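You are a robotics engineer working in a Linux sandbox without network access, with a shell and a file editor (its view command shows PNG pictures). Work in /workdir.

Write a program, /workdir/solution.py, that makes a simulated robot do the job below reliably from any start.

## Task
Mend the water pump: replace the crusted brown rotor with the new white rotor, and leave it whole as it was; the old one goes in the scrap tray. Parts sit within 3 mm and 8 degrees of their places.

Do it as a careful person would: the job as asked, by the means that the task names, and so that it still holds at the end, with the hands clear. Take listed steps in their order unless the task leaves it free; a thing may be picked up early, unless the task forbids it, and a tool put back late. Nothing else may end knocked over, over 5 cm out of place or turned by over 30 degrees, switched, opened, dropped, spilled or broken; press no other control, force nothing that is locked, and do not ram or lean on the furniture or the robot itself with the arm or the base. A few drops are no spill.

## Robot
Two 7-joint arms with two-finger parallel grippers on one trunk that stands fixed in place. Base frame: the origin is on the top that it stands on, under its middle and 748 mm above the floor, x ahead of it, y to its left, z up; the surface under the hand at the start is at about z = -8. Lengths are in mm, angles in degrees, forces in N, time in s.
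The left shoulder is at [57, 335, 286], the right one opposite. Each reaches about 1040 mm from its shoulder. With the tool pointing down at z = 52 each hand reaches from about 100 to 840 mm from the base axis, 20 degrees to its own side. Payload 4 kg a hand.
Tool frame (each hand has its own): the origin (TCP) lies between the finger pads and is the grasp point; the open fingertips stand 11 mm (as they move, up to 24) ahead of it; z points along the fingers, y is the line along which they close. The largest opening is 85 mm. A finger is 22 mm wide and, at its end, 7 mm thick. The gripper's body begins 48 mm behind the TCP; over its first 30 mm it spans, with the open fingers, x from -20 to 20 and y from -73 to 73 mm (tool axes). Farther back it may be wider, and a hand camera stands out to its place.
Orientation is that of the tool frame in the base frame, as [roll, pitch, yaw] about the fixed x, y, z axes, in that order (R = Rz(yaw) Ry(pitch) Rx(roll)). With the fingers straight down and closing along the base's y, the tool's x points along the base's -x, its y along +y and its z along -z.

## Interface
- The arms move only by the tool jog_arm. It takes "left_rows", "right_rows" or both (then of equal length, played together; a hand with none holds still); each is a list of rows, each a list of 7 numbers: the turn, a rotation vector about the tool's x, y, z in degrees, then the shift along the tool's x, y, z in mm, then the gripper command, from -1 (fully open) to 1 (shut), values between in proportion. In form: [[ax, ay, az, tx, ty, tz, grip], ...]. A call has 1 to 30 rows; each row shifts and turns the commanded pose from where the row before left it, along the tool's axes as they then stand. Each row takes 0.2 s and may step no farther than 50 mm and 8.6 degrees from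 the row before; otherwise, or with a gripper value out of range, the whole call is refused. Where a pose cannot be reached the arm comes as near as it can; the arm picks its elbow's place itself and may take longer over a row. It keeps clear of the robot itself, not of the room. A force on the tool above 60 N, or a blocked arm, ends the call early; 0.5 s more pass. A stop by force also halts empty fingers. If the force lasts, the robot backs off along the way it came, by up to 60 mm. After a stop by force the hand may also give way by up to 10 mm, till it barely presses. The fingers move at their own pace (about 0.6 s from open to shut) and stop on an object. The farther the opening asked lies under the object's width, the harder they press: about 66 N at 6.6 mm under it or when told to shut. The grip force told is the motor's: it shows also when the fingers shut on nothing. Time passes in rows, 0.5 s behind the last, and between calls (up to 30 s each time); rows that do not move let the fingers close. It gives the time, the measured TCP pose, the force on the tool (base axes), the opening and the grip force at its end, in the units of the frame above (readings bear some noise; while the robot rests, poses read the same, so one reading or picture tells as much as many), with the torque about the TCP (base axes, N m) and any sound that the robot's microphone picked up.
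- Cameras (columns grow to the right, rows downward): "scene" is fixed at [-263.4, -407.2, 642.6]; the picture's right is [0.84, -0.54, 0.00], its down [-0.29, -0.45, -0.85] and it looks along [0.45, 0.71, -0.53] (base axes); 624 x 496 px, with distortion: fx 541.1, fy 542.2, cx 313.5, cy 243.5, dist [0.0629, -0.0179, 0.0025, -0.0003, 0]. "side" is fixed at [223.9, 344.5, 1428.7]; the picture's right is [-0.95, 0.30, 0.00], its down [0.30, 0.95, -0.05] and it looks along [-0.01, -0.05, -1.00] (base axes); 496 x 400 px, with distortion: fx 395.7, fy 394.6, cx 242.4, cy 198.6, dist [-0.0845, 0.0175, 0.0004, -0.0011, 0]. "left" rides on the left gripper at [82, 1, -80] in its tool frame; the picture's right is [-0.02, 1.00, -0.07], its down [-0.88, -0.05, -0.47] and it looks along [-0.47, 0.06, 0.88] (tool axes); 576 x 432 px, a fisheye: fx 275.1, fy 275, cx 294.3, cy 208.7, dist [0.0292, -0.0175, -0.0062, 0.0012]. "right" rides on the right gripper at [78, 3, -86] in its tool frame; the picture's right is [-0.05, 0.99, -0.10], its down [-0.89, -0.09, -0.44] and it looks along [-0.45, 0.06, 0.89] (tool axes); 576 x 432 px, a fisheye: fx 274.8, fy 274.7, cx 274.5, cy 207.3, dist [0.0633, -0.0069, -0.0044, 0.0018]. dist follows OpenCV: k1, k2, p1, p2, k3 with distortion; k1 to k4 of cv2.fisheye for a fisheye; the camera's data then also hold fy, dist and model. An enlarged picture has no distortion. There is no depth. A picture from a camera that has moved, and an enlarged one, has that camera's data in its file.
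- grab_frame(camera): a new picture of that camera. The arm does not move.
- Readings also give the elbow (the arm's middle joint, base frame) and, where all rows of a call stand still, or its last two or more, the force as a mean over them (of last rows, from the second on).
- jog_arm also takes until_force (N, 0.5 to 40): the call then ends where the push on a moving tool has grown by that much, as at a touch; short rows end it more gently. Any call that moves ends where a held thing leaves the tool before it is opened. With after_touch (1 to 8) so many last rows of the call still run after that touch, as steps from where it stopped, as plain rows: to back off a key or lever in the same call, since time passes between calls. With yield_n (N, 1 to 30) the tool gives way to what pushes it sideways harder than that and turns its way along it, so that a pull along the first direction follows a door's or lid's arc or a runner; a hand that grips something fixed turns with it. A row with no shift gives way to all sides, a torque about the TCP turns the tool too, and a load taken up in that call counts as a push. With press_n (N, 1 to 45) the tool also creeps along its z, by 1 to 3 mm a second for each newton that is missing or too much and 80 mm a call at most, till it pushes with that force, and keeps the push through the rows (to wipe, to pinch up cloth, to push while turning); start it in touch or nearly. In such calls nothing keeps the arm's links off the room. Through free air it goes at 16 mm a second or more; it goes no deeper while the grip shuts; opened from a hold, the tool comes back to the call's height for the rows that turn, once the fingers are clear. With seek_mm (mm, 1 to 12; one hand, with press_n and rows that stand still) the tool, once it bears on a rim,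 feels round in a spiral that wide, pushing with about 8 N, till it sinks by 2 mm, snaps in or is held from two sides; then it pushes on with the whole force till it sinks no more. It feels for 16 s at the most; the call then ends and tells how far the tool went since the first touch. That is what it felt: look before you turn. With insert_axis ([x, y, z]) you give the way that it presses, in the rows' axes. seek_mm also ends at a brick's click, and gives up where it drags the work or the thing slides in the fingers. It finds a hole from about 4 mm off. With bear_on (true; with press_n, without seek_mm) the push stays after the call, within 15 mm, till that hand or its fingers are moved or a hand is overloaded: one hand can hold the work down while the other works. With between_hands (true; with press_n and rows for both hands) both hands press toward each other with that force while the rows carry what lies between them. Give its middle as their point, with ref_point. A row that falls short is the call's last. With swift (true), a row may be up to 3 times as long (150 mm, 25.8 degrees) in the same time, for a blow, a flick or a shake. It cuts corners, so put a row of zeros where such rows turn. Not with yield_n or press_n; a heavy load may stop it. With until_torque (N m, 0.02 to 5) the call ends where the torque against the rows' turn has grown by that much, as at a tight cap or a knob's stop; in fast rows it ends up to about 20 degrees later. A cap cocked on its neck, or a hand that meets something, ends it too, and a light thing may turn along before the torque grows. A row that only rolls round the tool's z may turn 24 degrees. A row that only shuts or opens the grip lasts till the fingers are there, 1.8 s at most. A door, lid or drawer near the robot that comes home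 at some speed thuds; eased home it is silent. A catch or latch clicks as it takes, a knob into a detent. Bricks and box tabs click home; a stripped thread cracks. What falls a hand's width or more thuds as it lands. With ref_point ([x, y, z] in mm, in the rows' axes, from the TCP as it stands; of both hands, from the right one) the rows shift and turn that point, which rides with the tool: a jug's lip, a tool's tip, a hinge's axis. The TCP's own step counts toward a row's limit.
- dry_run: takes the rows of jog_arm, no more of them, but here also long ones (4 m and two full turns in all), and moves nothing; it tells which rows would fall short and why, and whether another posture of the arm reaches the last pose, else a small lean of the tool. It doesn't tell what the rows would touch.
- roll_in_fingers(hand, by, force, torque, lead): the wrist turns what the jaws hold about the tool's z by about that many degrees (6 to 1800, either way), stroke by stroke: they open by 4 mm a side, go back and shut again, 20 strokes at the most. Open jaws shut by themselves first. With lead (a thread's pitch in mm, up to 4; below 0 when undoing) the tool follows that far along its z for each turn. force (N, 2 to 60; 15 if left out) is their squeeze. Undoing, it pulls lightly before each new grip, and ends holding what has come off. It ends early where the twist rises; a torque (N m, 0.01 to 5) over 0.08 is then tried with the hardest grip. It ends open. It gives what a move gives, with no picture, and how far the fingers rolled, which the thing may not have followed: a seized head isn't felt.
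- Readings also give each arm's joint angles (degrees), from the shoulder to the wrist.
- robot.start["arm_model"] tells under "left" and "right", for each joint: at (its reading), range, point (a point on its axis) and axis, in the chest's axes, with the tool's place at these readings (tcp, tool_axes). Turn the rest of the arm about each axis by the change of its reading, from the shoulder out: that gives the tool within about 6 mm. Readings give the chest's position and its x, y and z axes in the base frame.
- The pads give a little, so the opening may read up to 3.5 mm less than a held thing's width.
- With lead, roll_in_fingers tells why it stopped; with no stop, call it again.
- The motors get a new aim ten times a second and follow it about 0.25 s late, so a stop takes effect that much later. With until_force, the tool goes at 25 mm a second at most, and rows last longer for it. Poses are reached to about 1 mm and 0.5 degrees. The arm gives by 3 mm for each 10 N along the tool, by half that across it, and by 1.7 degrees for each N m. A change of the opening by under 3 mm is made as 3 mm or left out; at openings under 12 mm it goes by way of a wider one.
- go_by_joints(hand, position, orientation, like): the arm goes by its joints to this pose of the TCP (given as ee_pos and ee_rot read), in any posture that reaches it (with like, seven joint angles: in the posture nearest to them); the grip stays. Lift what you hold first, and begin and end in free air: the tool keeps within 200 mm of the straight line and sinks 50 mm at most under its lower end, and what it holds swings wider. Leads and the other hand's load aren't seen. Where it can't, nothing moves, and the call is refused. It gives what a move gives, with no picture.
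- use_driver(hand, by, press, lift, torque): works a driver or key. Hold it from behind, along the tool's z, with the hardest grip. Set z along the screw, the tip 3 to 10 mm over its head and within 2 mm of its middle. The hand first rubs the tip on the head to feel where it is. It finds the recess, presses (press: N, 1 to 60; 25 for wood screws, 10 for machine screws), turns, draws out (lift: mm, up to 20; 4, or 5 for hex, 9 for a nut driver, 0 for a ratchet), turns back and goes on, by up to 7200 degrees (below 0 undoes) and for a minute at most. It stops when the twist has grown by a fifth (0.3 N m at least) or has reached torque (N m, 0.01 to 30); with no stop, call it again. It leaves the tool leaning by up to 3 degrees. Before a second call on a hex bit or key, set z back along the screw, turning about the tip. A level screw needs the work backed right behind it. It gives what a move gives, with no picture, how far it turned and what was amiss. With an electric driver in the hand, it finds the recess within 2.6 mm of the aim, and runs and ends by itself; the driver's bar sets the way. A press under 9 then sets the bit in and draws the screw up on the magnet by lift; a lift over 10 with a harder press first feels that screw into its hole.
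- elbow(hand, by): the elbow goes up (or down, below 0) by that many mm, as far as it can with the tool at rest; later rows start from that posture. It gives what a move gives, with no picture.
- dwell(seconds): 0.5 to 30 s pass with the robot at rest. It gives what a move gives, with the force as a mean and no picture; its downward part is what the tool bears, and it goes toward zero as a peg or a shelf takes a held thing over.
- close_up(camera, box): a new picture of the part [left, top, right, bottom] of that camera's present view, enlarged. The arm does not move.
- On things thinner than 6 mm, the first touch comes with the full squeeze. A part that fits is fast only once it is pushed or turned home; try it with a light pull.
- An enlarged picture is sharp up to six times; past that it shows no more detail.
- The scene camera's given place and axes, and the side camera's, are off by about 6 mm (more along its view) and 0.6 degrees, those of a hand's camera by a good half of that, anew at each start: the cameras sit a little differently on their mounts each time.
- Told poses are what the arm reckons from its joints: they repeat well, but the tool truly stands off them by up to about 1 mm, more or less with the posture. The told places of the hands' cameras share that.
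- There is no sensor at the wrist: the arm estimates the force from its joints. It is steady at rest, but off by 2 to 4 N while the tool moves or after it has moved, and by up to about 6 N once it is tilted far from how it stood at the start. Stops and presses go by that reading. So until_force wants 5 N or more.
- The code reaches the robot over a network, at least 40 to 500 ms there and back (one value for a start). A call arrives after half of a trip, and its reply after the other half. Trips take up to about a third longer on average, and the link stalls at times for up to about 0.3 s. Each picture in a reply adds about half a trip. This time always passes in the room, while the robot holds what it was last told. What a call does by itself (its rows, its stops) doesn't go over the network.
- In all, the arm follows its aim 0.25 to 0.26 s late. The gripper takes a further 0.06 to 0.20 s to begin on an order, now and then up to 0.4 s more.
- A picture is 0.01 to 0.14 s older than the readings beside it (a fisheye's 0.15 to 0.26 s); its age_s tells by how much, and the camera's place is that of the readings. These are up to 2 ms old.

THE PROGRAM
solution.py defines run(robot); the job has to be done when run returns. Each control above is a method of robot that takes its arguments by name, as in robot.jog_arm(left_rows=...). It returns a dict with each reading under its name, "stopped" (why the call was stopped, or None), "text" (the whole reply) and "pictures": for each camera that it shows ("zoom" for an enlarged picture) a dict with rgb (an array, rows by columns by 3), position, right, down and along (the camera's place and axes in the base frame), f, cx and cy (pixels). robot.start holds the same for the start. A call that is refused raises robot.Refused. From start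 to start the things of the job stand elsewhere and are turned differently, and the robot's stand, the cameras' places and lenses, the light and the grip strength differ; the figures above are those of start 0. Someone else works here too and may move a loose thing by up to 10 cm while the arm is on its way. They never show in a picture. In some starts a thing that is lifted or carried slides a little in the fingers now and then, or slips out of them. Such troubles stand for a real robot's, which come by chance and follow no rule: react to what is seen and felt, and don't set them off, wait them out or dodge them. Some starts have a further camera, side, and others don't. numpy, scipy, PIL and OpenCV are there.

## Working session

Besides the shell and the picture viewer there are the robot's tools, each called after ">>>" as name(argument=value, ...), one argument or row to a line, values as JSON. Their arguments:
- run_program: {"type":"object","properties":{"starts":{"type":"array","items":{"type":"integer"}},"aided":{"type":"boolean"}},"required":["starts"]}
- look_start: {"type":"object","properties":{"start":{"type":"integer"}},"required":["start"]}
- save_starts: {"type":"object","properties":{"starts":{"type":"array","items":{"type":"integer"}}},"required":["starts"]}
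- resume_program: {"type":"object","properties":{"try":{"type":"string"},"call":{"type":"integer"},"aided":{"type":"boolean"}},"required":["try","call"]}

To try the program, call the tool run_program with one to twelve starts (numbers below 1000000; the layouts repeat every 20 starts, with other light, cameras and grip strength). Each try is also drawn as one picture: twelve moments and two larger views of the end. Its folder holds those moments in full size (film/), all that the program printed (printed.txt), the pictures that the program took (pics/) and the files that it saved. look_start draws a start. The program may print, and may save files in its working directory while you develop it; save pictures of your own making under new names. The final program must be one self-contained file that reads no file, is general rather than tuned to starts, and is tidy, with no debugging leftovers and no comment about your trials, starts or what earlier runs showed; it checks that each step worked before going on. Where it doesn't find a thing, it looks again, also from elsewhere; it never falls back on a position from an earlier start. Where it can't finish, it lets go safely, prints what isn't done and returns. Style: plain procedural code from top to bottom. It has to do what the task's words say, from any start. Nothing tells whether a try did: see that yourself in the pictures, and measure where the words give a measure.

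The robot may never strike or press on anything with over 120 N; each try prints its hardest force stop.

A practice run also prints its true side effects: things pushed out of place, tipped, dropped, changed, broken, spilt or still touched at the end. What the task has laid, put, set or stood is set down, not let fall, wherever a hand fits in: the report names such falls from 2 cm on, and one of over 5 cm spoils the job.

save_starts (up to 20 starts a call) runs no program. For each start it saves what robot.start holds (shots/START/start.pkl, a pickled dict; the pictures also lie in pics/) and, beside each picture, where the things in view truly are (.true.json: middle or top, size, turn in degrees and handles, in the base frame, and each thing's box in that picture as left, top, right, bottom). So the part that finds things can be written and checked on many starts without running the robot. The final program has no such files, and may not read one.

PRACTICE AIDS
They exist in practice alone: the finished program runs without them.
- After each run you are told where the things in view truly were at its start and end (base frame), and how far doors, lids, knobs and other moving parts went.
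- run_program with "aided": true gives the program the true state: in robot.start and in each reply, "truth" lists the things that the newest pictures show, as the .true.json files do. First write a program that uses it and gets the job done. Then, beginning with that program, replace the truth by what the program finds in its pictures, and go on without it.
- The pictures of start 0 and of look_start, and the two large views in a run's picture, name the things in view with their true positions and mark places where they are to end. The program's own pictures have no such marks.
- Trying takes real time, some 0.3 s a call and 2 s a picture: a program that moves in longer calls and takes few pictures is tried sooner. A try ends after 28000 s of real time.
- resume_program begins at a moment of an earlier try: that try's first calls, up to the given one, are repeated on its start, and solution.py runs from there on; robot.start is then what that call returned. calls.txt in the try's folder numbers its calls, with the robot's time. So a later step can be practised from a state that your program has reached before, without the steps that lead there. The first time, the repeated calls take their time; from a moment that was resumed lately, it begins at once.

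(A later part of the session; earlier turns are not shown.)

>>> run_program(
  starts=[69,91,74,109,111,114,108,113],
  aided=true,
)

```text
start 69: the program ran to its end; ended at 489 s after 324 calls; force stops 0; side effects: none; picture: runs/018_start69/film.png
truly, at the start (base frame, mm): new white rotor middle [261.0, 63.0, 16.0], turned 61.0 degrees; filter ring middle [167.0, -94.0, 101.0], turned -77.0 degrees; chamber cover middle [167.0, -94.0, 89.0], turned -77.0 degrees; strainer middle [167.0, -94.0, 91.0], turned -77.0 degrees; pump scrap top [243.0, -393.0, -4.0], turned -135.0 degrees; pump leaflet middle [482.0, -113.0, 133.0], turned -70.0 degrees; scrap tray middle [243.0, -393.0, 6.0], turned -135.0 degrees
truly, at the end (base frame, mm): 
The pump is mended and the old rotor is in the scrap tray.
calls 324 t 488.7 heard 63:pop 84:pop 266:snap 316:snap | mishaps 173:the new rotor left the fingers 283:the strainer isn't where it was

start 91: the program ran to its end; ended at 371 s after 241 calls; force stops 0; side effects: none; picture: runs/018_start91/film.png
truly, at the start (base frame, mm): new white rotor middle [235.0, -76.0, 22.0], turned 156.0 degrees; filter ring middle [250.0, -278.0, 106.0], turned -81.0 degrees; chamber cover middle [250.0, -278.0, 94.0], turned -81.0 degrees; strainer middle [250.0, -278.0, 96.0], turned -81.0 degrees; pump scrap top [279.0, -564.0, 2.0], turned -108.0 degrees; pump leaflet middle [465.0, -182.0, 140.0], turned -65.0 degrees; scrap tray middle [279.0, -564.0, 12.0], turned -108.0 degrees; rotor rest middle [226.0, 55.0, 6.0], turned -137.0 degrees
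truly, at the end (base frame, mm): new white rotor middle [250.0, -279.0, 72.0], turned 162.0 degrees; filter ring middle [250.0, -278.0, 106.0], turned -81.0 degrees; chamber cover middle [250.0, -278.0, 94.0], turned -81.0 degrees; strainer middle [250.0, -278.0, 96.0], turned -82.0 degrees; crusted brown rotor middle [278.0, -562.0, 26.0], turned -160.0 degrees; pump scrap top [279.0, -564.0, 2.0], turned -108.0 degrees; rotor rest middle [226.0, 55.0, 6.0], turned -137.0 degrees; scrap tray middle [279.0, -564.0, 12.0], turned -108.0 degrees; pump leaflet middle [465.0, -182.0, 140.0], turned -65.0 degrees
The pump is mended and the old rotor is in the scrap tray.
calls 241 t 370.3 heard 63:pop 82:pop 209:snap 235:snap | mishaps

start 74: the program ran to its end; ended at 776 s after 333 calls; force stops 4, the hardest at 72 N; side effects: pressed on back shelf with the arm or base; picture: runs/018_start74/film.png
truly, at the start (base frame, mm): new white rotor middle [16.0, 144.0, 18.0], turned 104.0 degrees; filter ring middle [241.0, -169.0, 102.0], turned -54.0 degrees; chamber cover middle [241.0, -169.0, 90.0], turned -54.0 degrees; strainer middle [241.0, -169.0, 92.0], turned -54.0 degrees; pump scrap top [353.0, -383.0, -2.0], turned -77.0 degrees; pump leaflet middle [531.0, -63.0, 127.0], turned -46.0 degrees; scrap tray middle [353.0, -383.0, 8.0], turned -77.0 degrees
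truly, at the end (base frame, mm): 
Stopped, as stopped in row 2 (left hand): the arm was blocked (upper arm on something outside); the commanded pose is now the measured one. Not done: the old rotor isn't in the scrap tray; the new rotor isn't fitted; the cover with the ring isn't fitted; the strainer isn't fitted.
calls 333 t 775.4 heard 270:pop 288:pop | mishaps 59:stopped in row 7 (left hand): the arm was blocked  74:stopped in row 9 (left hand): the arm was blocked; 88:stopped in row 12 (left hand): the arm was blocked 119:stopped in row 26 (left hand): the force on the to 152:stopped in row 26 (left hand): the force on the to 185:stopped in row 25 (left hand): the force on the to 216:stopped in row 25 (left hand): the force on the to 325:stopped in row 3 (left hand): the arm was blocked

start 109: the program ran to its end; ended at 336 s after 236 calls; force stops 0; side effects: none; picture: runs/018_start109/film.png
truly, at the start (base frame, mm): new white rotor middle [261.0, 63.0, 16.0], turned 61.0 degrees; filter ring middle [167.0, -94.0, 101.0], turned -77.0 degrees; chamber cover middle [167.0, -94.0, 89.0], turned -77.0 degrees; strainer middle [167.0, -94.0, 91.0], turned -77.0 degrees; pump scrap top [243.0, -393.0, -4.0], turned -135.0 degrees; pump leaflet middle [482.0, -113.0, 133.0], turned -70.0 degrees; scrap tray middle [243.0, -393.0, 6.0], turned -135.0 degrees
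truly, at the end (base frame, mm): 
The pump is mended and the old rotor is in the scrap tray.
calls 236 t 336.0 heard 56:pop 79:pop 199:snap 228:snap | mishaps

start 111: the program ran to its end; ended at 508 s after 272 calls; force stops 0; side effects: none; picture: runs/018_start111/film.png
truly, at the start (base frame, mm): new white rotor middle [235.0, -76.0, 22.0], turned 156.0 degrees; filter ring middle [250.0, -278.0, 106.0], turned -81.0 degrees; chamber cover middle [250.0, -278.0, 94.0], turned -81.0 degrees; strainer middle [250.0, -278.0, 96.0], turned -81.0 degrees; pump scrap top [279.0, -564.0, 2.0], turned -108.0 degrees; pump leaflet middle [465.0, -182.0, 140.0], turned -65.0 degrees; scrap tray middle [279.0, -564.0, 12.0], turned -108.0 degrees
truly, at the end (base frame, mm): new white rotor middle [251.0, -278.0, 72.0], turned 162.0 degrees; filter ring middle [250.0, -279.0, 106.0], turned -80.0 degrees; chamber cover middle [250.0, -278.0, 94.0], turned -74.0 degrees; strainer middle [250.0, -278.0, 96.0], turned -84.0 degrees; crusted brown rotor middle [280.0, -565.0, 26.0], turned -160.0 degrees; pump scrap top [279.0, -564.0, 2.0], turned -108.0 degrees; rotor rest middle [226.0, 55.0, 6.0], turned -137.0 degrees; scrap tray middle [279.0, -564.0, 12.0], turned -108.0 degrees; pump leaflet middle [465.0, -182.0, 140.0], turned -65.0 degrees
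The pump is mended and the old rotor is in the scrap tray.
calls 271 t 507.6 heard 67:pop 90:pop 237:snap 256:snap | mishaps 145:the old rotor isn't where it was

start 114: the program ran to its end; ended at 489 s after 269 calls; force stops 0; side effects: none; picture: runs/018_start114/film.png
truly, at the start (base frame, mm): new white rotor middle [16.0, 144.0, 18.0], turned 104.0 degrees; filter ring middle [241.0, -169.0, 102.0], turned -54.0 degrees; chamber cover middle [241.0, -169.0, 90.0], turned -54.0 degrees; strainer middle [241.0, -169.0, 92.0], turned -54.0 degrees; pump scrap top [353.0, -383.0, -2.0], turned -77.0 degrees; pump leaflet middle [531.0, -63.0, 127.0], turned -46.0 degrees; scrap tray middle [353.0, -383.0, 8.0], turned -77.0 degrees
truly, at the end (base frame, mm): 
The pump is mended and the old rotor is in the scrap tray.
calls 269 t 488.1 heard 79:pop 97:pop 237:snap 262:snap | mishaps

start 108: the program ran to its end; ended at 1107 s after 487 calls; force stops 0; side effects: none; picture: runs/018_start108/film.png
truly, at the start (base frame, mm): new white rotor middle [148.0, 251.0, 22.0], turned 31.0 degrees; filter ring middle [212.0, 263.0, 106.0], turned -82.0 degrees; chamber cover middle [212.0, 263.0, 94.0], turned -82.0 degrees; strainer middle [212.0, 263.0, 96.0], turned -82.0 degrees; pump scrap top [136.0, -65.0, 1.0], turned -122.0 degrees; pump leaflet middle [448.0, 355.0, 140.0], turned -74.0 degrees; scrap tray middle [136.0, -65.0, 11.0], turned -122.0 degrees; rotor rest middle [112.0, 583.0, 6.0], turned -42.0 degrees
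truly, at the end (base frame, mm): new white rotor middle [212.0, 264.0, 72.0], turned -21.0 degrees; filter ring middle [212.0, 263.0, 106.0], turned -82.0 degrees; chamber cover middle [212.0, 263.0, 94.0], turned -82.0 degrees; strainer middle [212.0, 263.0, 96.0], turned 180.0 degrees; crusted brown rotor middle [136.0, -63.0, 25.0], turned -80.0 degrees; pump scrap top [136.0, -65.0, 1.0], turned -122.0 degrees; scrap tray middle [136.0, -65.0, 11.0], turned -122.0 degrees; rotor rest middle [112.0, 583.0, 6.0], turned -42.0 degrees
The pump is mended and the old rotor is in the scrap tray.
calls 487 t 1106.3 heard 55:pop 74:pop 447:snap 482:snap | mishaps 117:the new rotor isn't where it was 162:the new rotor isn't where it was 208:the new rotor isn't where it was 271:the new rotor isn't where it was 453:the strainer isn't where it was

start 113: the program ran to its end; ended at 611 s after 282 calls; force stops 0; side effects: none; picture: runs/018_start113/film.png
truly, at the start (base frame, mm): new white rotor middle [85.0, 223.0, 21.0], turned 78.0 degrees; filter ring middle [165.0, 140.0, 106.0], turned -76.0 degrees; chamber cover middle [165.0, 140.0, 94.0], turned -76.0 degrees; strainer middle [165.0, 140.0, 96.0], turned -76.0 degrees; pump scrap top [182.0, -52.0, 1.0], turned -90.0 degrees; pump leaflet middle [410.0, 312.0, 124.0], turned -61.0 degrees; scrap tray middle [182.0, -52.0, 11.0], turned -90.0 degrees; rotor rest middle [114.0, 490.0, 5.0], turned -127.0 degrees
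truly, at the end (base frame, mm): new white rotor middle [638.0, -91.0, 10.0], turned 139.0 degrees; filter ring middle [391.0, -218.0, 27.0], turned -134.0 degrees; chamber cover middle [391.0, -218.0, 15.0], turned -134.0 degrees; strainer middle [263.0, 220.0, 21.0], turned -78.0 degrees; crusted brown rotor middle [182.0, -48.0, 25.0], turned -120.0 degrees; pump scrap top [182.0, -52.0, 1.0], turned -90.0 degrees; scrap tray middle [182.0, -52.0, 11.0], turned -90.0 degrees; pump leaflet middle [410.0, 312.0, 124.0], turned -61.0 degrees; rotor rest middle [114.0, 490.0, 5.0], turned -127.0 degrees
Stopped, as the new rotor is nowhere to be seen. Not done: the new rotor isn't fitted; the cover with the ring isn't fitted; the strainer isn't fitted.
calls 282 t 604.1 heard 55:pop 75:pop | mishaps 123:the new rotor left the fingers 282:the new rotor is nowhere to be seen
```

```bash
cd /workdir && grep -v "\.dry\|close_up\|grab_frame" runs/018_start74/log.txt | cut -c1-230 | sed -n 1,110p
```

```text
3   . go_ l t5 0 <306.8 143.1 365.4 y-157 t179.7> F [2.6 -0.7 -0.8] g85.2 q3=0 q7=120 e5 
3 STEP find_pump
5   . jog l t10 15 <369.7 -169.9 300.6 y-70 t179.8> F [0.4 -0.8 -0.7] g85.2 q3=4 q7=13 e2 
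7 fit1 sight strainer 0.93 <239.1 -173.1 70.2 y0 t0.0> d [1.1 -1.1 4.2] TRUE [241.0 -169.0 92.0] -54.00 0
9   . jog l t16 7 <241.0 -173.4 329.6 y-70 t179.9> F [1.6 -0.9 0.7] g85.2 q3=4 q7=2 e2 
10 fit2 sight strainer 0.84 <239.5 -173.0 69.4 y0 t0.0> d [0.4 0.1 -0.8]
12   . jog l t20 7 <240.5 -173.0 198.4 y-70 t179.8> F [0.5 -0.9 1.4] g85.2 q3=3 q7=2 e1 
13 fit3 sight strainer 0.89 <239.3 -172.8 70.3 y0 t0.0> d [-0.1 0.2 0.9]
14   . jog l t23 1 <240.5 -173.1 198.6 y-70 t179.8> F [0.5 -0.9 1.4] g12.4 q3=3 q7=2 e1 
16   . jog l t25 4 <240.8 -172.7 168.2 y-70 t179.8> F [0.9 1.2 1.3] g12.4 q3=4 q7=2 e5 
17   . jog l t30 29 <240.9 -172.8 140.6 y-70 t179.9> F [1.0 -1.1 0.7] g12.4 q3=4 q7=2 e4 UF
18   . jog l t32 2 <240.7 -172.1 180.1 y-70 t179.9> F [1.1 -0.4 -0.9] g12.4 q3=4 q7=2 e3 
19   . jog l t34 1 <240.7 -172.3 180.0 y-70 t179.8> F [1.6 -1.0 -0.7] g85.2 q3=4 q7=2 e4 
21   . jog l t38 16 <239.4 -172.4 181.8 y30 t179.8> F [1.0 -1.3 -1.0] g85.2 q3=29 q7=-85 e67 
22 fit4 sight strainer 0.97 <244.6 -170.8 70.5 y0 t0.0> d [5.2 1.9 2.4]
24   . jog l t44 18 <216.2 -107.5 262.4 y-70 t180.0> F [2.4 -1.1 0.5] g85.2 q3=6 q7=3 e6 
25 fit5 sight strainer 0.97 <239.5 -173.1 70.6 y0 t0.0> d [0.1 -0.3 2.5]
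27   . jog l t50 18 <239.3 -173.2 182.2 y-170 t179.9> F [2.0 -2.0 -1.7] g85.2 q3=-14 q7=93 e41 
28 fit6 sight strainer 0.91 <238.2 -167.2 70.7 y0 t0.0> d [-1.2 5.6 2.7]
30   . jog l t56 16 <239.2 -172.8 182.1 y-70 t179.9> F [0.6 -0.4 -1.8] g85.2 q3=12 q7=6 e24 
31 fit7 sight strainer 0.90 <239.4 -172.6 70.3 y0 t0.0> d [0.1 0.2 2.2]
31 calibrated left [-2.4 0.8 3.2 -0.1 -0.1 0.0 1.8 3.2] [-0.1 -0.1 0.0 0.0 0.2 -0.0 -0.1 -0.0 0.3 0.1 -0.1 -0.2]
33   . jog l t60 7 <241.0 -169.8 303.9 y-70 t179.8> F [0.5 -0.2 0.0] g85.2 q3=11 q7=4 e18 
34 pump <241.1 -169.5 -5.9 y-51 t0.0> table -5.94
34 STEP find_tray
35   . go_ r t64 0 <302.0 -523.1 364.9 y-159 t179.8> F [0.1 -0.8 0.7] g85.2 q3=5 q7=-120 e6 
37   . jog l t69 18 <275.6 251.7 219.8 y-24 t179.8> F [1.5 0.3 1.8] g85.2 q3=35 q7=-1 e31 
39   . jog r t75 23 <351.5 -384.9 304.4 y-10 t179.8> F [0.7 1.6 -0.5] g85.2 q3=-5 q7=0 e6 
40 tray [357.8 -384.5 12.5 42.0 58.6]
40 STEP open_pump
42   . jog r t80 10 <319.5 -548.5 219.7 y-39 t179.7> F [-0.4 -0.2 -0.5] g85.2 q3=5 q7=2 e1 
44   . jog l t85 18 <241.0 -169.7 303.5 y-70 t179.8> F [0.1 -0.5 -0.4] g85.2 q3=11 q7=4 e17 
45 spots [306.8 -139.7 11.2] [67.7 -488.6 13.1] [383.9 -162.9 14.7] [428.2 -74.2 14.9] [457.1 -238.0 15.1] [426.3 -201.4 15.3]
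47   . jog l t88 7 <196.1 -74.4 304.5 y-68 t179.9> F [1.1 -1.3 0.6] g85.2 q3=12 q7=1 e14 
48 spots [332.2 -213.4 4.5] [405.5 -188.3 7.2] [328.4 -151.7 10.6] [291.7 -126.6 13.4] [469.1 -117.0 14.3] [419.0 114.4 15.1]
49 scores [18.4 29.8]
49 fit8 identify new rotor 0.30 <298.6 -180.2 2.2 y-105 t78.5> d [-33.6 33.2 8.1]
50 scores [20.5 27.8]
50 fit9 identify new rotor 0.28 <395.3 -209.7 0.6 y106 t74.4> d [-10.2 -21.4 6.6]
52   . jog r t99 9 <230.1 -444.3 304.6 y-34 t179.6> F [0.5 -0.1 -2.9] g85.2 q3=2 q7=-0 e9 
53 spots [313.4 -148.9 11.0] [355.9 -158.5 11.6] [463.9 -253.0 14.2] [431.1 -212.5 14.7] [407.9 1.6 15.4] [-83.9 -779.5 18.0]
55   . jog l t102 6 <189.9 -0.5 303.9 y-57 t180.0> F [0.4 -2.4 1.8] g85.2 q3=14 q7=-9 e5 
56 spots [307.4 -135.2 9.0] [465.4 26.7 10.6] [417.2 96.1 11.4] [101.1 57.6 14.3] [419.2 22.9 15.4] [-49.3 -333.8 16.2]
57 scores [28.7 41.9]
57 fit10 identify new rotor 0.42 <306.4 -134.4 4.9 y-72 t84.7> d [-1.0 0.8 10.8]
59   . jog l t111 8 <174.5 118.6 300.1 y-90 t179.8> F [1.0 -0.8 -1.0] g85.2 q3=14 q7=25 e23 stopped in row 7 (left hand): the arm was blocked (upper arm on something outside); the commanded pose is now the measured one
59 MISHAP stopped in row 7 (left hand): the arm was blocked (upper arm on something outside); the commanded pose is now the measured one
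59 STEP open_pump
61   . jog l t115 12 <241.2 -169.9 304.0 y-70 t179.6> F [1.0 -0.3 -2.1] g85.2 q3=15 q7=6 e25 
62 spots [65.8 -486.7 0.3] [29.2 -461.7 6.6] [428.2 14.5 10.7] [306.8 -139.7 11.2] [381.9 -160.9 13.8] [424.4 -199.5 14.5]
63 scores [20.1 29.3]
63 fit11 identify new rotor 0.29 <69.7 -515.0 2.4 y-156 t79.0> d [3.9 -28.3 8.4]
64 scores [22.6 42.5]
64 fit12 identify new rotor 0.43 <23.9 -462.2 6.1 y-156 t87.3> d [-5.3 -0.5 12.0]
66   . jog l t125 8 <197.7 -9.7 303.3 y-68 t179.9> F [2.2 -2.5 0.3] g85.2 q3=14 q7=3 e8 
67 spots [-86.0 -293.9 -3.6] [320.7 -145.5 8.0] [102.9 55.0 13.5] [467.2 31.9 14.4] [419.0 26.1 15.6] [419.0 101.3 18.0]
68 scores [24.9 30.4]
68 fit13 identify new rotor 0.30 <-81.2 -330.0 3.4 y64 t81.3> d [4.8 -36.1 9.3]
69 scores [27.8 26.1]
69 fit14 identify new rotor 0.28 <299.3 -144.4 -5.8 y-20 t0.0> d [-21.4 1.1 0.1]
71   . jog r t134 4 <228.3 -441.6 303.5 y-34 t179.6> F [-0.8 -0.4 -1.2] g85.2 q3=2 q7=-0 e8 
72 spots [357.7 -158.4 12.6] [398.2 -179.6 12.9] [405.9 3.6 13.1] [448.4 -233.6 14.1] [454.1 -112.1 18.0] [-83.9 -783.2 18.5]
72 no way left <192.0 144.0 304.1 y-69 t180.0>
72 no way left <132.0 84.0 304.1 y-69 t180.0>
72 no way left <174.4 101.6 304.1 y-69 t180.0>
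72 no way left <192.0 144.0 304.1 y-99 t180.0>
72 no way left <192.0 144.0 304.1 y-39 t180.0>
74   . jog l t138 21 <227.7 146.5 363.9 y-36 t179.5> F [2.9 0.3 -0.5] g85.2 q3=23 q7=-17 e41 stopped in row 9 (left hand): the arm was blocked; the commanded pose is now the measured one
74 MISHAP stopped in row 9 (left hand): the arm was blocked; the commanded pose is now the measured one
74 STEP open_pump
76   . jog l t143 14 <239.6 -169.9 302.8 y-70 t179.9> F [2.4 -1.1 -2.0] g85.2 q3=14 q7=5 e23 
77 spots [67.7 -488.6 7.9] [470.5 -128.2 10.2] [306.7 -139.7 11.0] [426.2 -76.1 11.8] [426.2 12.6 12.2] [385.7 -164.8 13.6]
78 scores [19.7 23.9]
78 fit15 identify new rotor 0.24 <77.9 -531.7 3.0 y167 t80.5> d [10.3 -43.0 8.9]
80   . jog l t150 8 <196.9 -12.2 303.7 y-68 t179.7> F [2.0 -1.0 -0.3] g85.2 q3=15 q7=3 e9 
81 spots [-86.0 -290.1 -4.4] [320.7 -145.6 8.0] [102.9 56.8 14.3] [467.2 33.7 14.4] [469.1 168.6 15.1] [419.0 26.0 16.0]
82 scores [26.2 29.0]
82 fit16 identify new rotor 0.29 <-68.2 -328.1 6.5 y35 t88.5> d [17.9 -38.0 12.4]
83 scores [28.9 29.3]
83 fit17 identify new rotor 0.29 <317.1 -171.2 4.0 y68 t82.8> d [-3.6 -25.7 10.0]
85   . jog r t159 4 <228.3 -441.6 303.5 y-34 t179.6> F [-0.8 -0.1 -1.0] g85.2 q3=2 q7=-0 e8 
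86 spots [404.0 3.6 12.9] [392.4 -175.8 13.5] [456.1 -243.3 14.0] [425.2 -204.7 14.4] [454.1 -112.1 17.7] [313.4 -148.8 19.0]
86 no way left <192.0 144.0 304.1 y-69 t180.0>
86 no way left <132.0 84.0 304.1 y-69 t180.0>
86 no way left <174.4 101.6 304.1 y-69 t180.0>
86 no way left <192.0 144.0 304.1 y-99 t180.0>
86 no way left <192.0 144.0 304.1 y-39 t180.0>
88   . jog l t164 26 <230.4 167.9 463.0 y-32 t179.6> F [1.9 -1.6 -1.1] g85.2 q3=22 q7=-19 e46 stopped in row 12 (left hand): the arm was blocked (forearm on something outside); the commanded pose is now the measured one
88 MISHAP stopped in row 12 (left hand): the arm was blocked (forearm on something outside); the commanded pose is now the measured one
88 STEP open_pump
90   . jog l t169 12 <240.1 -170.7 305.5 y-70 t179.6> F [1.7 1.3 -0.4] g85.2 q3=14 q7=5 e21 
91 spots [383.9 -8.6 1.6] [69.6 -490.6 7.5] [306.7 -139.7 11.2] [397.4 -172.5 13.7] [437.8 -214.9 14.7] [31.1 -467.5 17.9]
92 scores [31.0 34.5]
92 fit18 identify new rotor 0.34 <396.9 -0.0 3.8 y167 t82.1> d [13.1 8.6 9.7]
93 scores [21.7 25.6]
93 fit19 identify new rotor 0.26 <38.5 -464.4 4.0 y-114 t82.3> d [-31.1 26.2 9.9]
95   . jog l t179 8 <197.0 -13.1 304.8 y-68 t179.6> F [0.3 -1.2 -1.6] g85.2 q3=12 q7=3 e6 
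96 spots [-86.1 -295.9 -0.8] [324.6 -147.5 9.6] [465.3 33.7 10.7] [102.8 54.9 12.3] [420.9 27.9 16.1] [419.0 103.1 17.5]
97 scores [24.4 30.1]
97 fit20 identify new rotor 0.30 <-75.0 -329.6 3.0 y107 t80.4> d [11.1 -33.7 9.0]
98 scores [23.9 40.0]
98 fit21 identify new rotor 0.40 <326.7 -121.1 7.4 y124 t90.9> d [2.2 26.4 13.4]
100   . jog r t188 4 <230.2 -444.0 304.5 y-34 t179.7> F [-0.8 -0.1 -1.7] g85.2 q3=2 q7=0 e9 
101 spots [-83.9 -783.4 7.3] [355.9 -158.5 12.7] [402.2 -183.5 13.0] [446.5 -231.8 14.0] [313.5 -148.8 19.0] [456.2 -114.1 19.2]
102 scores [11.4 19.2]
102 fit22 identify new rotor 0.19 <-103.2 -817.5 3.1 y81 t80.7> d [-19.3 -34.2 9.1]
102 scores [11.7 16.6]
102 fit23 identify new rotor 0.17 <-99.6 -809.5 3.2 y90 t80.6> d [-15.7 -26.2 9.1]
102 scores [10.7 16.5]
102 fit24 identify new rotor 0.16 <-95.2 -803.5 3.6 y89 t81.8> d [-11.3 -20.2 9.5]
```

View /workdir/runs/018_start74/film.png

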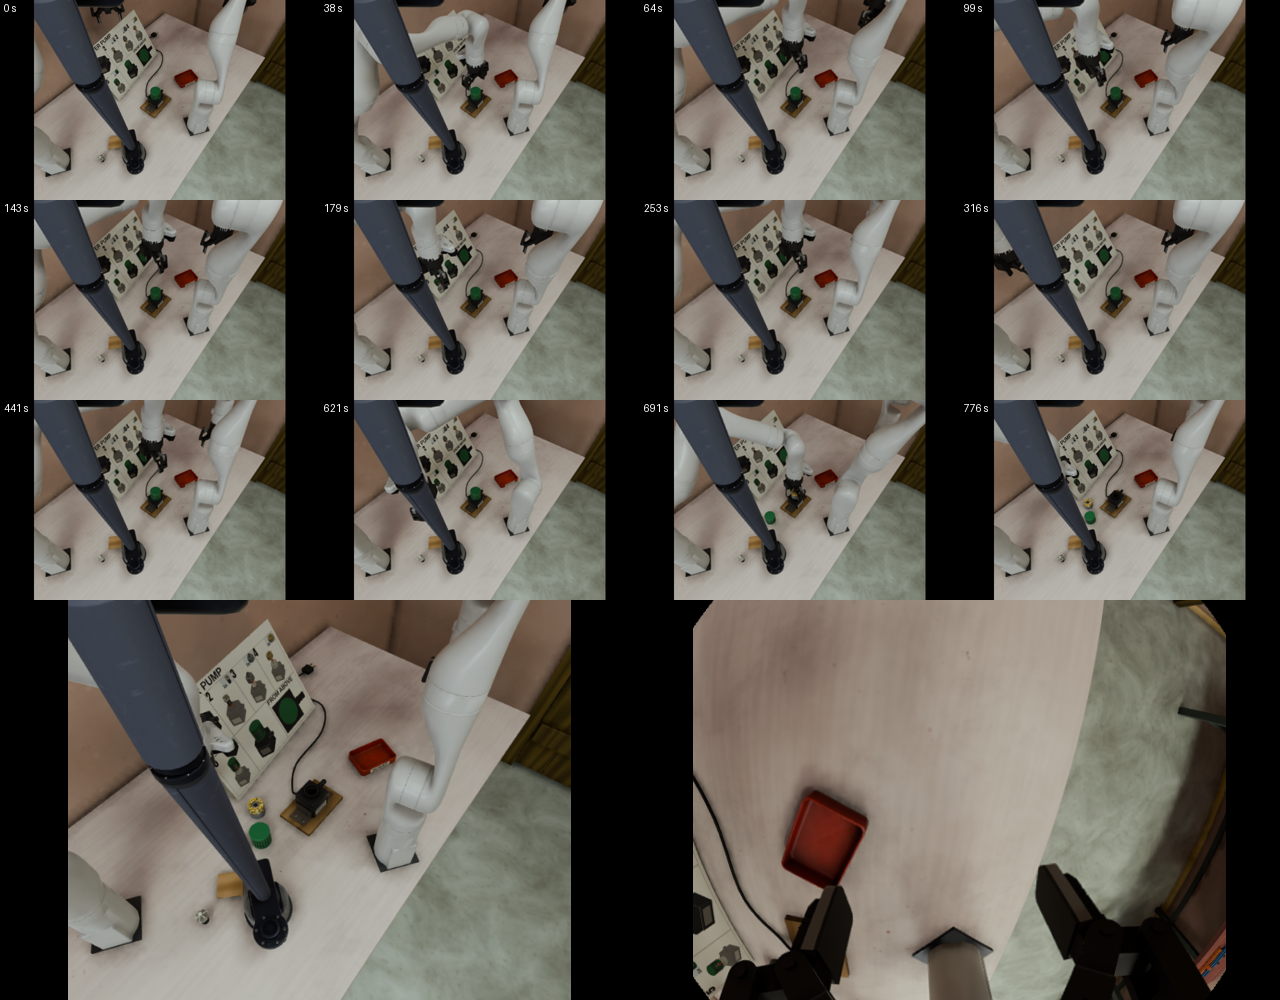

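```bash
cd /workdir && grep -v "\.dry\|close_up\|grab_frame\|scores\|spots\|no way" runs/018_start74/log.txt | cut -c1-250 | sed -n 62,220p; ls shots | head -50; cat dev/dbg.py
```

```text
92 fit18 identify new rotor 0.34 <396.9 -0.0 3.8 y167 t82.1> d [13.1 8.6 9.7]
93 fit19 identify new rotor 0.26 <38.5 -464.4 4.0 y-114 t82.3> d [-31.1 26.2 9.9]
95   . jog l t179 8 <197.0 -13.1 304.8 y-68 t179.6> F [0.3 -1.2 -1.6] g85.2 q3=12 q7=3 e6 
97 fit20 identify new rotor 0.30 <-75.0 -329.6 3.0 y107 t80.4> d [11.1 -33.7 9.0]
98 fit21 identify new rotor 0.40 <326.7 -121.1 7.4 y124 t90.9> d [2.2 26.4 13.4]
100   . jog r t188 4 <230.2 -444.0 304.5 y-34 t179.7> F [-0.8 -0.1 -1.7] g85.2 q3=2 q7=0 e9 
102 fit22 identify new rotor 0.19 <-103.2 -817.5 3.1 y81 t80.7> d [-19.3 -34.2 9.1]
102 fit23 identify new rotor 0.17 <-99.6 -809.5 3.2 y90 t80.6> d [-15.7 -26.2 9.1]
102 fit24 identify new rotor 0.16 <-95.2 -803.5 3.6 y89 t81.8> d [-11.3 -20.2 9.5]
104   . jog l t202 19 <275.5 407.2 219.3 y17 t179.6> F [1.7 -2.1 -0.7] g85.2 q3=58 q7=-11 e72 
105   . jog l t204 1 <275.6 407.1 219.4 y17 t179.7> F [1.7 -2.0 -0.7] g85.2 q3=58 q7=-11 e72 
106   . go_ l t209 0 <276.0 409.3 219.9 y18 t179.9> F [1.5 0.0 -0.6] g85.2 q3=-21 q7=5 e6 
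108   . jog l t213 12 <276.9 198.6 304.2 y-31 t179.8> F [0.4 1.4 -1.2] g85.2 q3=-48 q7=12 e58 
110 fit25 identify new rotor 0.25 <351.3 -3.7 3.3 y48 t81.6> d [18.8 -38.6 9.2]
112   . jog r t221 9 <320.3 -548.8 219.4 y-40 t179.7> F [-0.6 1.0 2.1] g85.2 q3=7 q7=2 e2 
113   . jog l t222 1 <277.4 198.8 304.1 y-31 t179.8> F [0.0 -0.1 -0.3] g85.2 q3=-48 q7=12 e57 
114   . go_ l t225 0 <278.1 199.7 304.4 y-31 t179.9> F [-0.2 -1.6 -1.3] g85.2 q3=-14 q7=3 e7 
116   . jog l t231 21 <-53.0 -247.1 304.1 y-101 t179.8> F [1.0 -2.3 0.4] g85.2 q3=-36 q7=-12 e75 
119   . jog l t239 30 <332.1 362.5 300.2 y15 t175.6> F [0.6 0.5 -0.9] g85.2 q3=9 q7=-14 e12 stopped in row 26 (left hand): the force on the tool passed its limit at 70 N (the readings are from after the stop); the commanded pose is now the measured o
119 MISHAP stopped in row 26 (left hand): the force on the tool passed its limit at 70 N (the readings are from after the stop); the commanded pose is now the measured one
119 STEP open_pump
121   . jog l t245 19 <249.9 -172.3 320.8 y-69 t178.2> F [2.9 0.0 -0.1] g85.2 q3=-29 q7=-10 e64 
122   . jog l t246 2 <241.2 -168.8 304.0 y-70 t179.7> F [1.1 -2.0 2.2] g85.2 q3=-28 q7=-11 e65 
124 fit26 identify new rotor 0.27 <36.1 -461.0 4.0 y-115 t82.5> d [-31.6 27.6 9.9]
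125 fit27 identify new rotor 0.40 <26.3 -461.4 6.3 y42 t88.3> d [-2.8 2.2 12.3]
126 fit28 identify new rotor 0.41 <300.1 -181.5 1.9 y167 t77.4> d [-10.5 -39.9 7.8]
128   . jog l t259 8 <194.7 -13.8 304.0 y-68 t179.8> F [2.1 -1.1 -0.4] g85.2 q3=-31 q7=-6 e40 
130 fit29 identify new rotor 0.33 <-83.4 -297.1 3.4 y9 t81.2> d [2.8 -1.1 9.4]
131 fit30 identify new rotor 0.28 <99.2 81.6 3.3 y-94 t81.1> d [-1.6 26.7 9.3]
132 fit31 identify new rotor 0.30 <315.6 -176.9 5.7 y130 t87.1> d [-10.8 -27.4 11.6]
134   . jog r t273 9 <229.2 -446.3 303.8 y-34 t179.8> F [0.7 -1.6 0.0] g85.2 q3=3 q7=-1 e12 
136 fit32 identify new rotor 0.20 <375.9 -161.7 3.9 y4 t82.4> d [-10.7 10.4 9.9]
136 fit33 identify new rotor 0.17 <352.1 -140.1 1.9 y-6 t77.6> d [-34.6 32.0 7.8]
136 fit34 identify new rotor 0.18 <393.2 -165.8 3.9 y-162 t82.4> d [6.5 6.3 9.8]
137 fit35 identify new rotor 0.19 <427.6 -213.5 2.9 y-25 t79.9> d [-5.4 2.9 8.8]
137 fit36 identify new rotor 0.18 <421.9 -216.5 3.7 y-22 t81.9> d [-11.1 -0.1 9.6]
137 fit37 identify new rotor 0.20 <414.1 -217.1 3.3 y8 t80.8> d [-18.9 -0.7 9.3]
138 fit38 identify new rotor 0.20 <441.3 -229.6 2.9 y-25 t80.0> d [-20.6 21.5 8.9]
138 fit39 identify new rotor 0.21 <434.0 -230.9 3.2 y-24 t80.9> d [-27.9 20.2 9.2]
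138 fit40 identify new rotor 0.22 <429.1 -234.1 3.0 y-29 t80.5> d [-32.8 17.1 9.0]
140   . jog l t302 21 <259.4 444.9 219.2 y36 t179.7> F [0.8 -1.1 0.6] g85.2 q3=19 q7=-8 e18 
142   . jog l t307 14 <283.7 201.8 303.6 y-30 t179.9> F [1.1 0.2 0.1] g85.2 q3=-11 q7=2 e4 
144 fit41 identify new rotor 0.24 <358.2 2.3 3.0 y-173 t80.2> d [23.5 -30.8 8.9]
145 fit42 identify new rotor 0.40 <418.1 -8.7 3.4 y173 t81.7> d [35.2 2.5 9.3]
147   . jog r t318 9 <353.9 -500.6 220.2 y-31 t179.8> F [-1.0 -0.5 -0.4] g85.2 q3=3 q7=1 e3 
149   . jog l t324 21 <-53.2 -252.1 304.3 y-101 t179.9> F [2.0 1.6 0.1] g85.2 q3=-34 q7=-12 e70 
152   . jog l t333 30 <336.4 356.2 300.1 y16 t175.2> F [1.2 0.1 0.8] g85.2 q3=10 q7=-15 e14 stopped in row 26 (left hand): the force on the tool passed its limit at 72 N (the readings are from after the stop); the commanded pose is now the measured o
152 MISHAP stopped in row 26 (left hand): the force on the tool passed its limit at 72 N (the readings are from after the stop); the commanded pose is now the measured one
152 STEP open_pump
154   . jog l t338 19 <250.5 -172.0 324.1 y-69 t177.6> F [3.5 0.0 0.3] g85.2 q3=-27 q7=-9 e61 
155   . jog l t340 2 <241.2 -168.7 304.0 y-70 t179.9> F [0.3 -0.9 -1.9] g85.2 q3=-27 q7=-10 e61 
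157 fit43 identify new rotor 0.25 <61.9 -511.9 3.5 y164 t80.9> d [-5.8 -23.3 9.4]
158 fit44 identify new rotor 0.42 <24.8 -462.1 6.1 y-152 t87.7> d [-4.3 1.4 12.0]
159 fit45 identify new rotor 0.44 <267.5 -170.5 3.0 y107 t80.3> d [-39.2 -30.9 8.9]
161   . jog l t353 8 <194.2 -13.7 304.0 y-69 t179.7> F [1.0 -2.5 0.9] g85.2 q3=-29 q7=-6 e38 
163 fit46 identify new rotor 0.30 <-90.9 -282.6 4.6 y14 t84.1> d [-4.6 9.6 10.6]
164 fit47 identify new rotor 0.29 <110.5 43.2 1.9 y135 t77.7> d [7.8 -11.7 7.9]
165 fit48 identify new rotor 0.29 <291.8 -139.4 1.7 y-113 t76.7> d [-32.6 8.2 7.6]
167   . jog r t366 9 <229.4 -444.7 303.8 y-34 t179.9> F [-1.3 0.0 1.3] g85.2 q3=4 q7=-1 e15 
169 fit49 identify new rotor 0.17 <-129.4 -787.1 2.6 y-37 t79.5> d [-45.5 -7.6 8.6]
169 fit50 identify new rotor 0.20 <-108.6 -800.2 2.6 y90 t79.2> d [-24.8 -20.7 8.5]
169 fit51 identify new rotor 0.19 <-104.9 -794.1 2.4 y92 t78.8> d [-21.1 -14.7 8.4]
170 fit52 identify new rotor 0.20 <386.3 -170.3 3.3 y-7 t81.1> d [1.5 -0.2 9.3]
170 fit53 identify new rotor 0.20 <361.9 -169.4 2.6 y10 t79.2> d [-22.9 0.7 8.5]
170 fit54 identify new rotor 0.19 <347.3 -145.2 3.4 y-5 t81.4> d [-37.5 24.9 9.4]
171 fit55 identify new rotor 0.19 <429.8 -216.6 3.6 y-24 t81.5> d [-5.1 1.7 9.5]
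171 fit56 identify new rotor 0.20 <423.0 -218.0 3.6 y-25 t81.7> d [-11.9 0.2 9.6]
171 fit57 identify new rotor 0.20 <417.2 -219.4 2.8 y-33 t79.9> d [-17.7 -1.2 8.8]
173   . jog l t396 21 <259.4 444.7 220.0 y36 t179.8> F [0.8 -0.6 0.5] g85.2 q3=20 q7=-9 e19 
175   . jog l t402 14 <286.2 203.8 303.8 y-29 t179.7> F [1.8 0.9 0.2] g85.2 q3=-10 q7=1 e4 
177 fit58 identify new rotor 0.28 <356.2 -2.1 4.2 y127 t83.1> d [21.4 -35.3 10.1]
178 fit59 identify new rotor 0.30 <118.9 99.1 1.9 y-86 t77.7> d [15.5 31.2 7.8]
180   . jog r t412 9 <353.5 -500.6 219.8 y-31 t179.8> F [-1.3 -0.6 1.6] g85.2 q3=4 q7=1 e1 
182   . jog l t418 20 <-53.6 -253.3 303.0 y-101 t179.9> F [0.7 0.4 0.1] g85.2 q3=-34 q7=-12 e70 
185   . jog l t426 30 <332.9 362.9 301.2 y13 t175.2> F [0.9 -0.5 0.8] g85.2 q3=10 q7=-13 e14 stopped in row 25 (left hand): the force on the tool passed its limit at 71 N (the readings are from after the stop); the commanded pose is now the measured 
185 MISHAP stopped in row 25 (left hand): the force on the tool passed its limit at 71 N (the readings are from after the stop); the commanded pose is now the measured one
185 STEP open_pump
187   . jog l t432 19 <250.4 -172.6 322.4 y-69 t177.9> F [2.0 1.0 0.2] g85.2 q3=-27 q7=-9 e61 
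188   . jog l t433 2 <241.2 -169.0 304.9 y-70 t179.7> F [1.1 -1.7 0.1] g85.2 q3=-27 q7=-10 e62 
190 fit60 identify new rotor 0.43 <267.7 -170.8 3.0 y67 t80.4> d [-39.0 -31.2 9.0]
191 fit61 identify new rotor 0.22 <42.6 -484.0 3.1 y-65 t80.7> d [-25.1 6.5 9.0]
192 fit62 identify new rotor 0.21 <382.9 -194.9 3.1 y54 t80.5> d [-1.0 -32.1 9.1]
194   . jog l t447 8 <194.8 -13.7 304.5 y-69 t179.8> F [1.6 -2.0 0.0] g85.2 q3=-30 q7=-6 e38 
196 fit63 identify new rotor 0.28 <-61.8 -322.2 3.4 y176 t81.2> d [24.4 -32.0 9.4]
197 fit64 identify new rotor 0.30 <112.4 50.8 3.0 y-178 t80.8> d [9.7 -4.1 9.0]
198 fit65 identify new rotor 0.30 <291.8 -138.9 2.0 y-100 t77.3> d [-34.6 8.6 7.9]
200   . jog r t461 9 <229.7 -446.4 304.0 y-34 t180.0> F [0.0 -0.1 1.4] g85.2 q3=5 q7=-2 e17 
202 fit66 identify new rotor 0.15 <-126.4 -792.8 3.1 y-20 t80.6> d [-42.5 -9.3 9.0]
202 fit67 identify new rotor 0.17 <-101.0 -811.2 2.7 y80 t79.5> d [-17.2 -27.8 8.6]
202 fit68 identify new rotor 0.18 <-121.3 -761.0 3.6 y-11 t81.8> d [-37.5 22.4 9.6]
203 fit69 identify new rotor 0.20 <458.9 -215.4 3.2 y111 t80.9> d [25.9 1.0 9.2]
203 fit70 identify new rotor 0.21 <456.4 -221.9 3.2 y149 t80.7> d [23.4 -5.5 9.1]
203 fit71 identify new rotor 0.20 <449.7 -224.1 4.0 y153 t82.8> d [16.7 -7.7 10.0]
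205   . jog l t483 21 <261.3 445.1 220.0 y36 t179.8> F [0.5 -0.1 -1.2] g85.2 q3=20 q7=-8 e18 
207   . jog l t488 14 <290.0 204.7 304.2 y-29 t180.0> F [1.6 2.4 -0.3] g85.2 q3=-10 q7=2 e2 
209 fit72 identify new rotor 0.29 <356.0 -2.4 3.6 y80 t81.6> d [24.9 -35.7 9.5]
211   . jog r t496 9 <354.1 -500.3 220.9 y-32 t179.9> F [-0.8 -1.9 0.9] g85.2 q3=5 q7=0 e1 
213   . jog l t501 20 <-53.4 -252.8 304.7 y-101 t179.8> F [1.9 0.2 -0.3] g85.2 q3=-34 q7=-11 e70 
216   . jog l t510 30 <334.9 360.6 300.7 y13 t174.8> F [1.3 0.6 -0.1] g85.2 q3=9 q7=-14 e13 stopped in row 25 (left hand): the force on the tool passed its limit at 72 N (the readings are from after the stop); the commanded pose is now the measured o
216 MISHAP stopped in row 25 (left hand): the force on the tool passed its limit at 72 N (the readings are from after the stop); the commanded pose is now the measured one
216 STEP open_pump
218   . jog l t515 19 <251.7 -173.2 326.2 y-69 t177.4> F [3.7 0.5 -1.2] g85.2 q3=-27 q7=-9 e60 
219   . jog l t517 2 <240.7 -169.2 304.2 y-70 t179.7> F [2.7 0.8 -0.6] g85.2 q3=-27 q7=-10 e62 
221 fit73 identify new rotor 0.26 <57.3 -491.6 2.8 y30 t80.1> d [-10.4 -1.1 8.8]
222 fit74 identify new rotor 0.44 <24.8 -462.2 6.1 y-164 t87.5> d [-6.3 3.3 12.0]
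223 fit75 identify new rotor 0.46 <267.7 -170.4 3.0 y103 t80.2> d [-39.0 -30.8 8.9]
225   . jog l t530 8 <194.0 -13.4 303.6 y-69 t179.7> F [0.2 0.0 -0.1] g85.2 q3=-29 q7=-5 e37 
227 fit76 identify new rotor 0.32 <-54.9 -333.4 3.4 y62 t81.1> d [31.3 -39.4 9.3]
228 fit77 identify new rotor 0.26 <111.2 50.5 2.5 y169 t78.8> d [10.4 -4.4 8.5]
229 fit78 identify new rotor 0.29 <305.7 -144.3 -6.0 y-2 t0.0> d [-20.6 5.2 -0.0]
231   . jog r t544 9 <230.0 -445.8 303.9 y-34 t179.8> F [4.2 -1.2 1.0] g85.2 q3=6 q7=-2 e19 
233 fit79 identify new rotor 0.19 <467.2 -261.6 3.1 y112 t80.4> d [13.0 -18.2 9.0]
233 fit80 identify new rotor 0.21 <461.0 -263.8 3.4 y114 t81.3> d [6.8 -20.4 9.4]
233 fit81 identify new rotor 0.21 <429.3 -235.4 3.2 y-6 t80.3> d [-24.9 8.0 9.1]
234 fit82 identify new rotor 0.19 <374.8 -161.2 3.9 y5 t82.5> d [-11.9 10.9 9.8]
234 fit83 identify new rotor 0.18 <425.0 -185.4 3.2 y126 t80.7> d [38.3 -13.4 9.1]
234 fit84 identify new rotor 0.19 <420.5 -189.2 3.2 y85 t80.5> d [33.8 -17.2 9.1]
235 fit85 identify new rotor 0.20 <415.1 -199.8 2.6 y5 t79.3> d [-12.1 8.9 8.6]
235 fit86 identify new rotor 0.21 <454.3 -219.6 3.4 y148 t81.1> d [27.1 -10.9 9.3]
235 fit87 identify new rotor 0.18 <435.9 -243.0 3.2 y109 t80.7> d [8.7 -34.3 9.2]
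237   . jog l t575 21 <260.2 445.1 218.7 y35 t179.9> F [0.7 1.3 -0.1] g85.2 q3=20 q7=-8 e17 
239   . jog l t580 14 <286.8 201.7 303.8 y-30 t179.6> F [0.6 1.1 -0.9] g85.2 q3=-10 q7=2 e3 
241 fit88 identify new rotor 0.29 <356.1 -2.7 3.5 y83 t81.4> d [23.2 -35.8 9.5]
242 fit89 identify new rotor 0.30 <119.4 99.1 2.6 y-23 t79.5> d [14.0 27.4 8.6]
244   . jog r t591 9 <353.9 -500.3 220.3 y-32 t179.8> F [1.7 -1.8 -1.9] g85.2 q3=6 q7=-1 e1 
246   . jog l t596 20 <-53.9 -253.2 304.0 y-101 t179.9> F [1.0 0.0 -1.1] g85.2 q3=-34 q7=-11 e70 
249   . jog l t606 30 <260.7 444.8 218.5 y41 t179.9> F [0.3 -0.3 2.3] g85.2 q3=24 q7=-14 e20 
251   . jog r t612 23 <85.6 48.4 303.9 y68 t179.9> F [-0.9 -2.6 1.1] g85.2 q3=-64 q7=-38 e115 
253 fit90 identify new rotor 0.36 <464.7 -14.0 0.7 y168 t74.4> d [38.0 0.8 6.6]
253 fit91 identify new rotor 0.43 <429.4 27.1 -0.4 y-28 t73.2> d [2.7 41.9 5.6]
253 fit92 identify new rotor 0.38 <463.1 -25.6 3.2 y92 t80.5> d [36.4 -10.8 9.1]
254 fit93 identify new rotor 0.35 <384.1 -44.2 4.1 y57 t80.0> d [1.8 -29.4 10.1]
254 fit94 identify new rotor 0.34 <380.4 -11.1 4.1 y11 t83.1> d [-2.0 3.7 10.0]
254 fit95 identify new rotor 0.33 <403.2 -10.5 -6.0 y-20 t0.0> d [20.9 4.3 -0.0]
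255 fit96 identify new rotor 0.76 <17.8 149.6 -5.4 y-17 t0.0> d [3.8 2.4 0.6]
255 fit97 identify new rotor 0.84 <19.1 146.4 -5.4 y-17 t0.0> d [5.1 -0.8 0.5]
255 fit98 identify new rotor 0.82 <19.9 143.4 -7.0 y-17 t0.0> d [5.9 -3.8 -1.1]
256   . jog r t633 1 <85.8 48.2 303.9 y68 t179.9> F [-0.7 -2.6 1.1] g85.2 q3=-64 q7=-38 e114 
257   . go_ r t637 0 <85.9 48.2 304.3 y68 t179.8> F [0.8 -1.4 -2.1] g85.2 q3=6 q7=-16 e1 
259   . jog r t644 27 <245.0 -552.1 217.1 y-88 t179.9> F [1.1 -2.5 1.2] g85.2 q3=99 q7=-55 e83 
260   . jog r t646 2 <246.0 -552.1 220.4 y-88 t179.9> F [0.7 -2.9 1.0] g85.2 q3=98 q7=-54 e80 
262   . jog l t651 22 <242.6 -170.2 160.6 y-70 t180.0> F [2.8 1.0 1.3] g85.2 q3=-27 q7=-14 e79 
263   . jog l t653 1 <242.6 -170.1 160.9 y-70 t179.9> F [2.8 1.0 1.4] g70.4 q3=-27 q7=-14 e78 
264 fit99 sight strainer 0.93 <241.1 -169.6 68.1 y-51 t0.0> d [-0.0 -0.1 0.0]
265   . jog l t655 2 <240.6 -169.2 160.6 y-70 t179.9> F [2.4 -0.1 0.6] g70.4 q3=-27 q7=-14 e79 
266   . jog l t658 12 <240.9 -169.9 105.3 y-70 t180.0> F [-0.3 1.0 1.6] g70.4 q3=-25 q7=-16 e80 
267   . jog l t660 1 <241.0 -169.8 105.7 y-70 t179.9> F [-0.3 1.0 1.7] g70.4 q3=-25 q7=-16 e80 
268 fit100 sight strainer 0.82 <241.2 -169.2 68.1 y-51 t0.0> d [0.0 0.4 0.0]
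269   . jog l t662 1 <241.2 -169.6 105.8 y-70 t179.9> F [2.0 3.1 2.0] g50.8 q3=-25 q7=-16 e80 
270   . jog l t664 7 <240.7 -169.5 122.5 y-70 t179.9> F [1.7 0.5 -2.6] g50.8 q3=-26 q7=-16 e79  heard: pop
271   . jog l t667 6 <240.3 -169.2 165.4 y-70 t179.9> F [3.4 1.0 -1.9] g50.8 q3=-27 q7=-14 e77 
273   . jog l t672 10 <181.7 -18.2 65.8 y-80 t179.9> F [1.4 -0.7 0.1] g50.8 q3=-25 q7=-16 e77 
274 fit101 sight strainer 0.66 <181.6 -17.5 28.1 y-61 t0.1> d [-0.2 0.3 0.0]
274 fit102 tipped strainer 0.84 <181.8 -18.5 28.9 y-61 t0.4> d [-0.0 -0.7 0.8]
275   . jog l t674 1 <182.2 -18.4 61.2 y-80 t179.9> F [1.3 0.5 0.3] g50.8 q3=-24 q7=-16 e76 
276   . jog l t676 5 <181.9 -17.9 38.3 y-80 t179.9> F [2.2 -0.3 1.9] g50.8 q3=-21 q7=-18 e73 
277   . jog l t678 7 <181.9 -18.4 31.5 y-80 t179.9> F [2.6 -0.5 2.9] g50.8 q3=-20 q7=-18 e72 UF
278   . jog l t680 1 <181.9 -18.5 31.4 y-80 t179.9> F [2.6 -0.9 2.4] g70.4 q3=-20 q7=-18 e72 
279   . jog l t682 4 <182.0 -18.1 86.3 y-80 t179.9> F [0.8 -1.2 -1.5] g70.4 q3=-27 q7=-14 e77 
0
1
10
11
12
13
14
15
16
17
18
19
2
20
21
22
23
24
25
26
27
28
29
3
30
31
32
33
34
35
36
37
38
39
4
5
6
7
8
9




# ================= development logging
import sys, pickle, time as _time, os
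_D = SimpleNamespace(n=0, k=0, f=None, mishaps=[], t=0, truth={}, heard=[])
def _fmt(a):
    if isinstance(a, np.ndarray) and a.shape == (4, 4):
        down = a[2, 2] < -0.3
        return "<%.1f %.1f %.1f y%.0f t%.1f>" % (*a[:3, 3], bearing(a[:, 0]), tilt_of(a))
    if isinstance(a, (np.ndarray, tuple, list)):
        try: return "[" + " ".join("%.1f" % v for v in np.ravel(a)) + "]"
        except Exception: return str(a)
    if isinstance(a, float): return "%.2f" % a
    return str(a)
def log(*a):
    if _D.f is None: _D.f = open("log.txt", "w")
    _D.f.write("%d " % _D.n + " ".join(_fmt(x) for x in a) + "\n"); _D.f.flush()
def log_call(job, control, arguments, r):
    _D.n += 1; _D.t = r.get("time", _D.t)
    for t in r.get("truth", []) if r.get("pictures") else []: _D.truth[t["name"]] = (_D.n, t)
    if control in ("grab_frame", "close_up"): return
    if control == "dry_run":
        if "fall short" in r["text"]: log("  .dry", r["text"][:260].replace("\n", " "))
        return
    h = arguments.get("hand") or ("left" if "left_rows" in arguments else "right")
    heard = [l for l in r["text"].split("\n") if l.startswith("heard")]
    if heard: _D.heard.append("%d:%s" % (_D.n, heard[0][7:30]))
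    why = (r.get("stopped") or "")
    log("  .", control[:3], h[0], "t%.0f" % _D.t, len(arguments.get(h + "_rows", [])), tool_pose(job, h), "F", r[h + "_ft_force"], "g%.1f" % gap(job, h),
        "q3=%.0f q7=%.0f" % tuple(r[h + "_joint angles"][2::4]), "e%.0f" % np.linalg.norm(job.shoulder[h] + arm_joints(job, h, tool_pose(job, h)[None])[0][0] - r[h + "_elbow"]), "UF" if "as was asked" in why else why[:200], *heard)
_TN = {"new rotor": "new white rotor", "old rotor": "crusted brown rotor", "cover with the ring": "chamber cover", "cover": "chamber cover"}
def log_fit(job, tag, name, picture, fit, guess):
    _D.k += 1
    n, t = _D.truth.get(_TN.get(name, name), (0, None))
    log("fit%d" % _D.k, tag, name, float(fit[0]), fit[1], "d", fit[1][:3, 3] - guess[:3, 3], *(["TRUE", t["centre"], t["yaw"], t["tilt"]] if t and n == _D.n else []))
    if picture is not None:
        p = {k: v for k, v in picture.items() if k not in ("slope", "maps")}
        pickle.dump((_D.n, tag, name, name in job.fitted, p, fit, guess, job.table), open("f%03d.pkl" % _D.k, "wb"))
def log_map(job, picture, spots):
    tint, shown = top_view(job, picture); im = np.clip(np.exp(tint) * 170, 0, 255).astype(np.uint8) * shown[..., None]
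    im[job.seen, 1] = np.maximum(70, np.minimum(255, im[job.seen, 1] * 1.25)); im[job.clutter, 0] = 255; im[job.beyond > 0, 2] = 200
    for i, s in enumerate(spots): cv2.putText(im, str(i), tuple(int(v) for v in ((s[:2] - MAP_CORNER) / CELL)[::-1]), 0, 0.5, (0, 0, 255), 1)
    cv2.imwrite("map%03d.png" % _D.n, im[::-1, ::-1, ::-1]); log("spots", *spots[:6])
def log_mishap():
    e = sys.exc_info()[1]; log("MISHAP", e); _D.mishaps.append("%d:%s" % (_D.n, str(e)[:50]))
def log_end(job):
    print("calls", _D.n, "t", _D.t, "heard", *_D.heard, "| mishaps", *_D.mishaps[:8])
```

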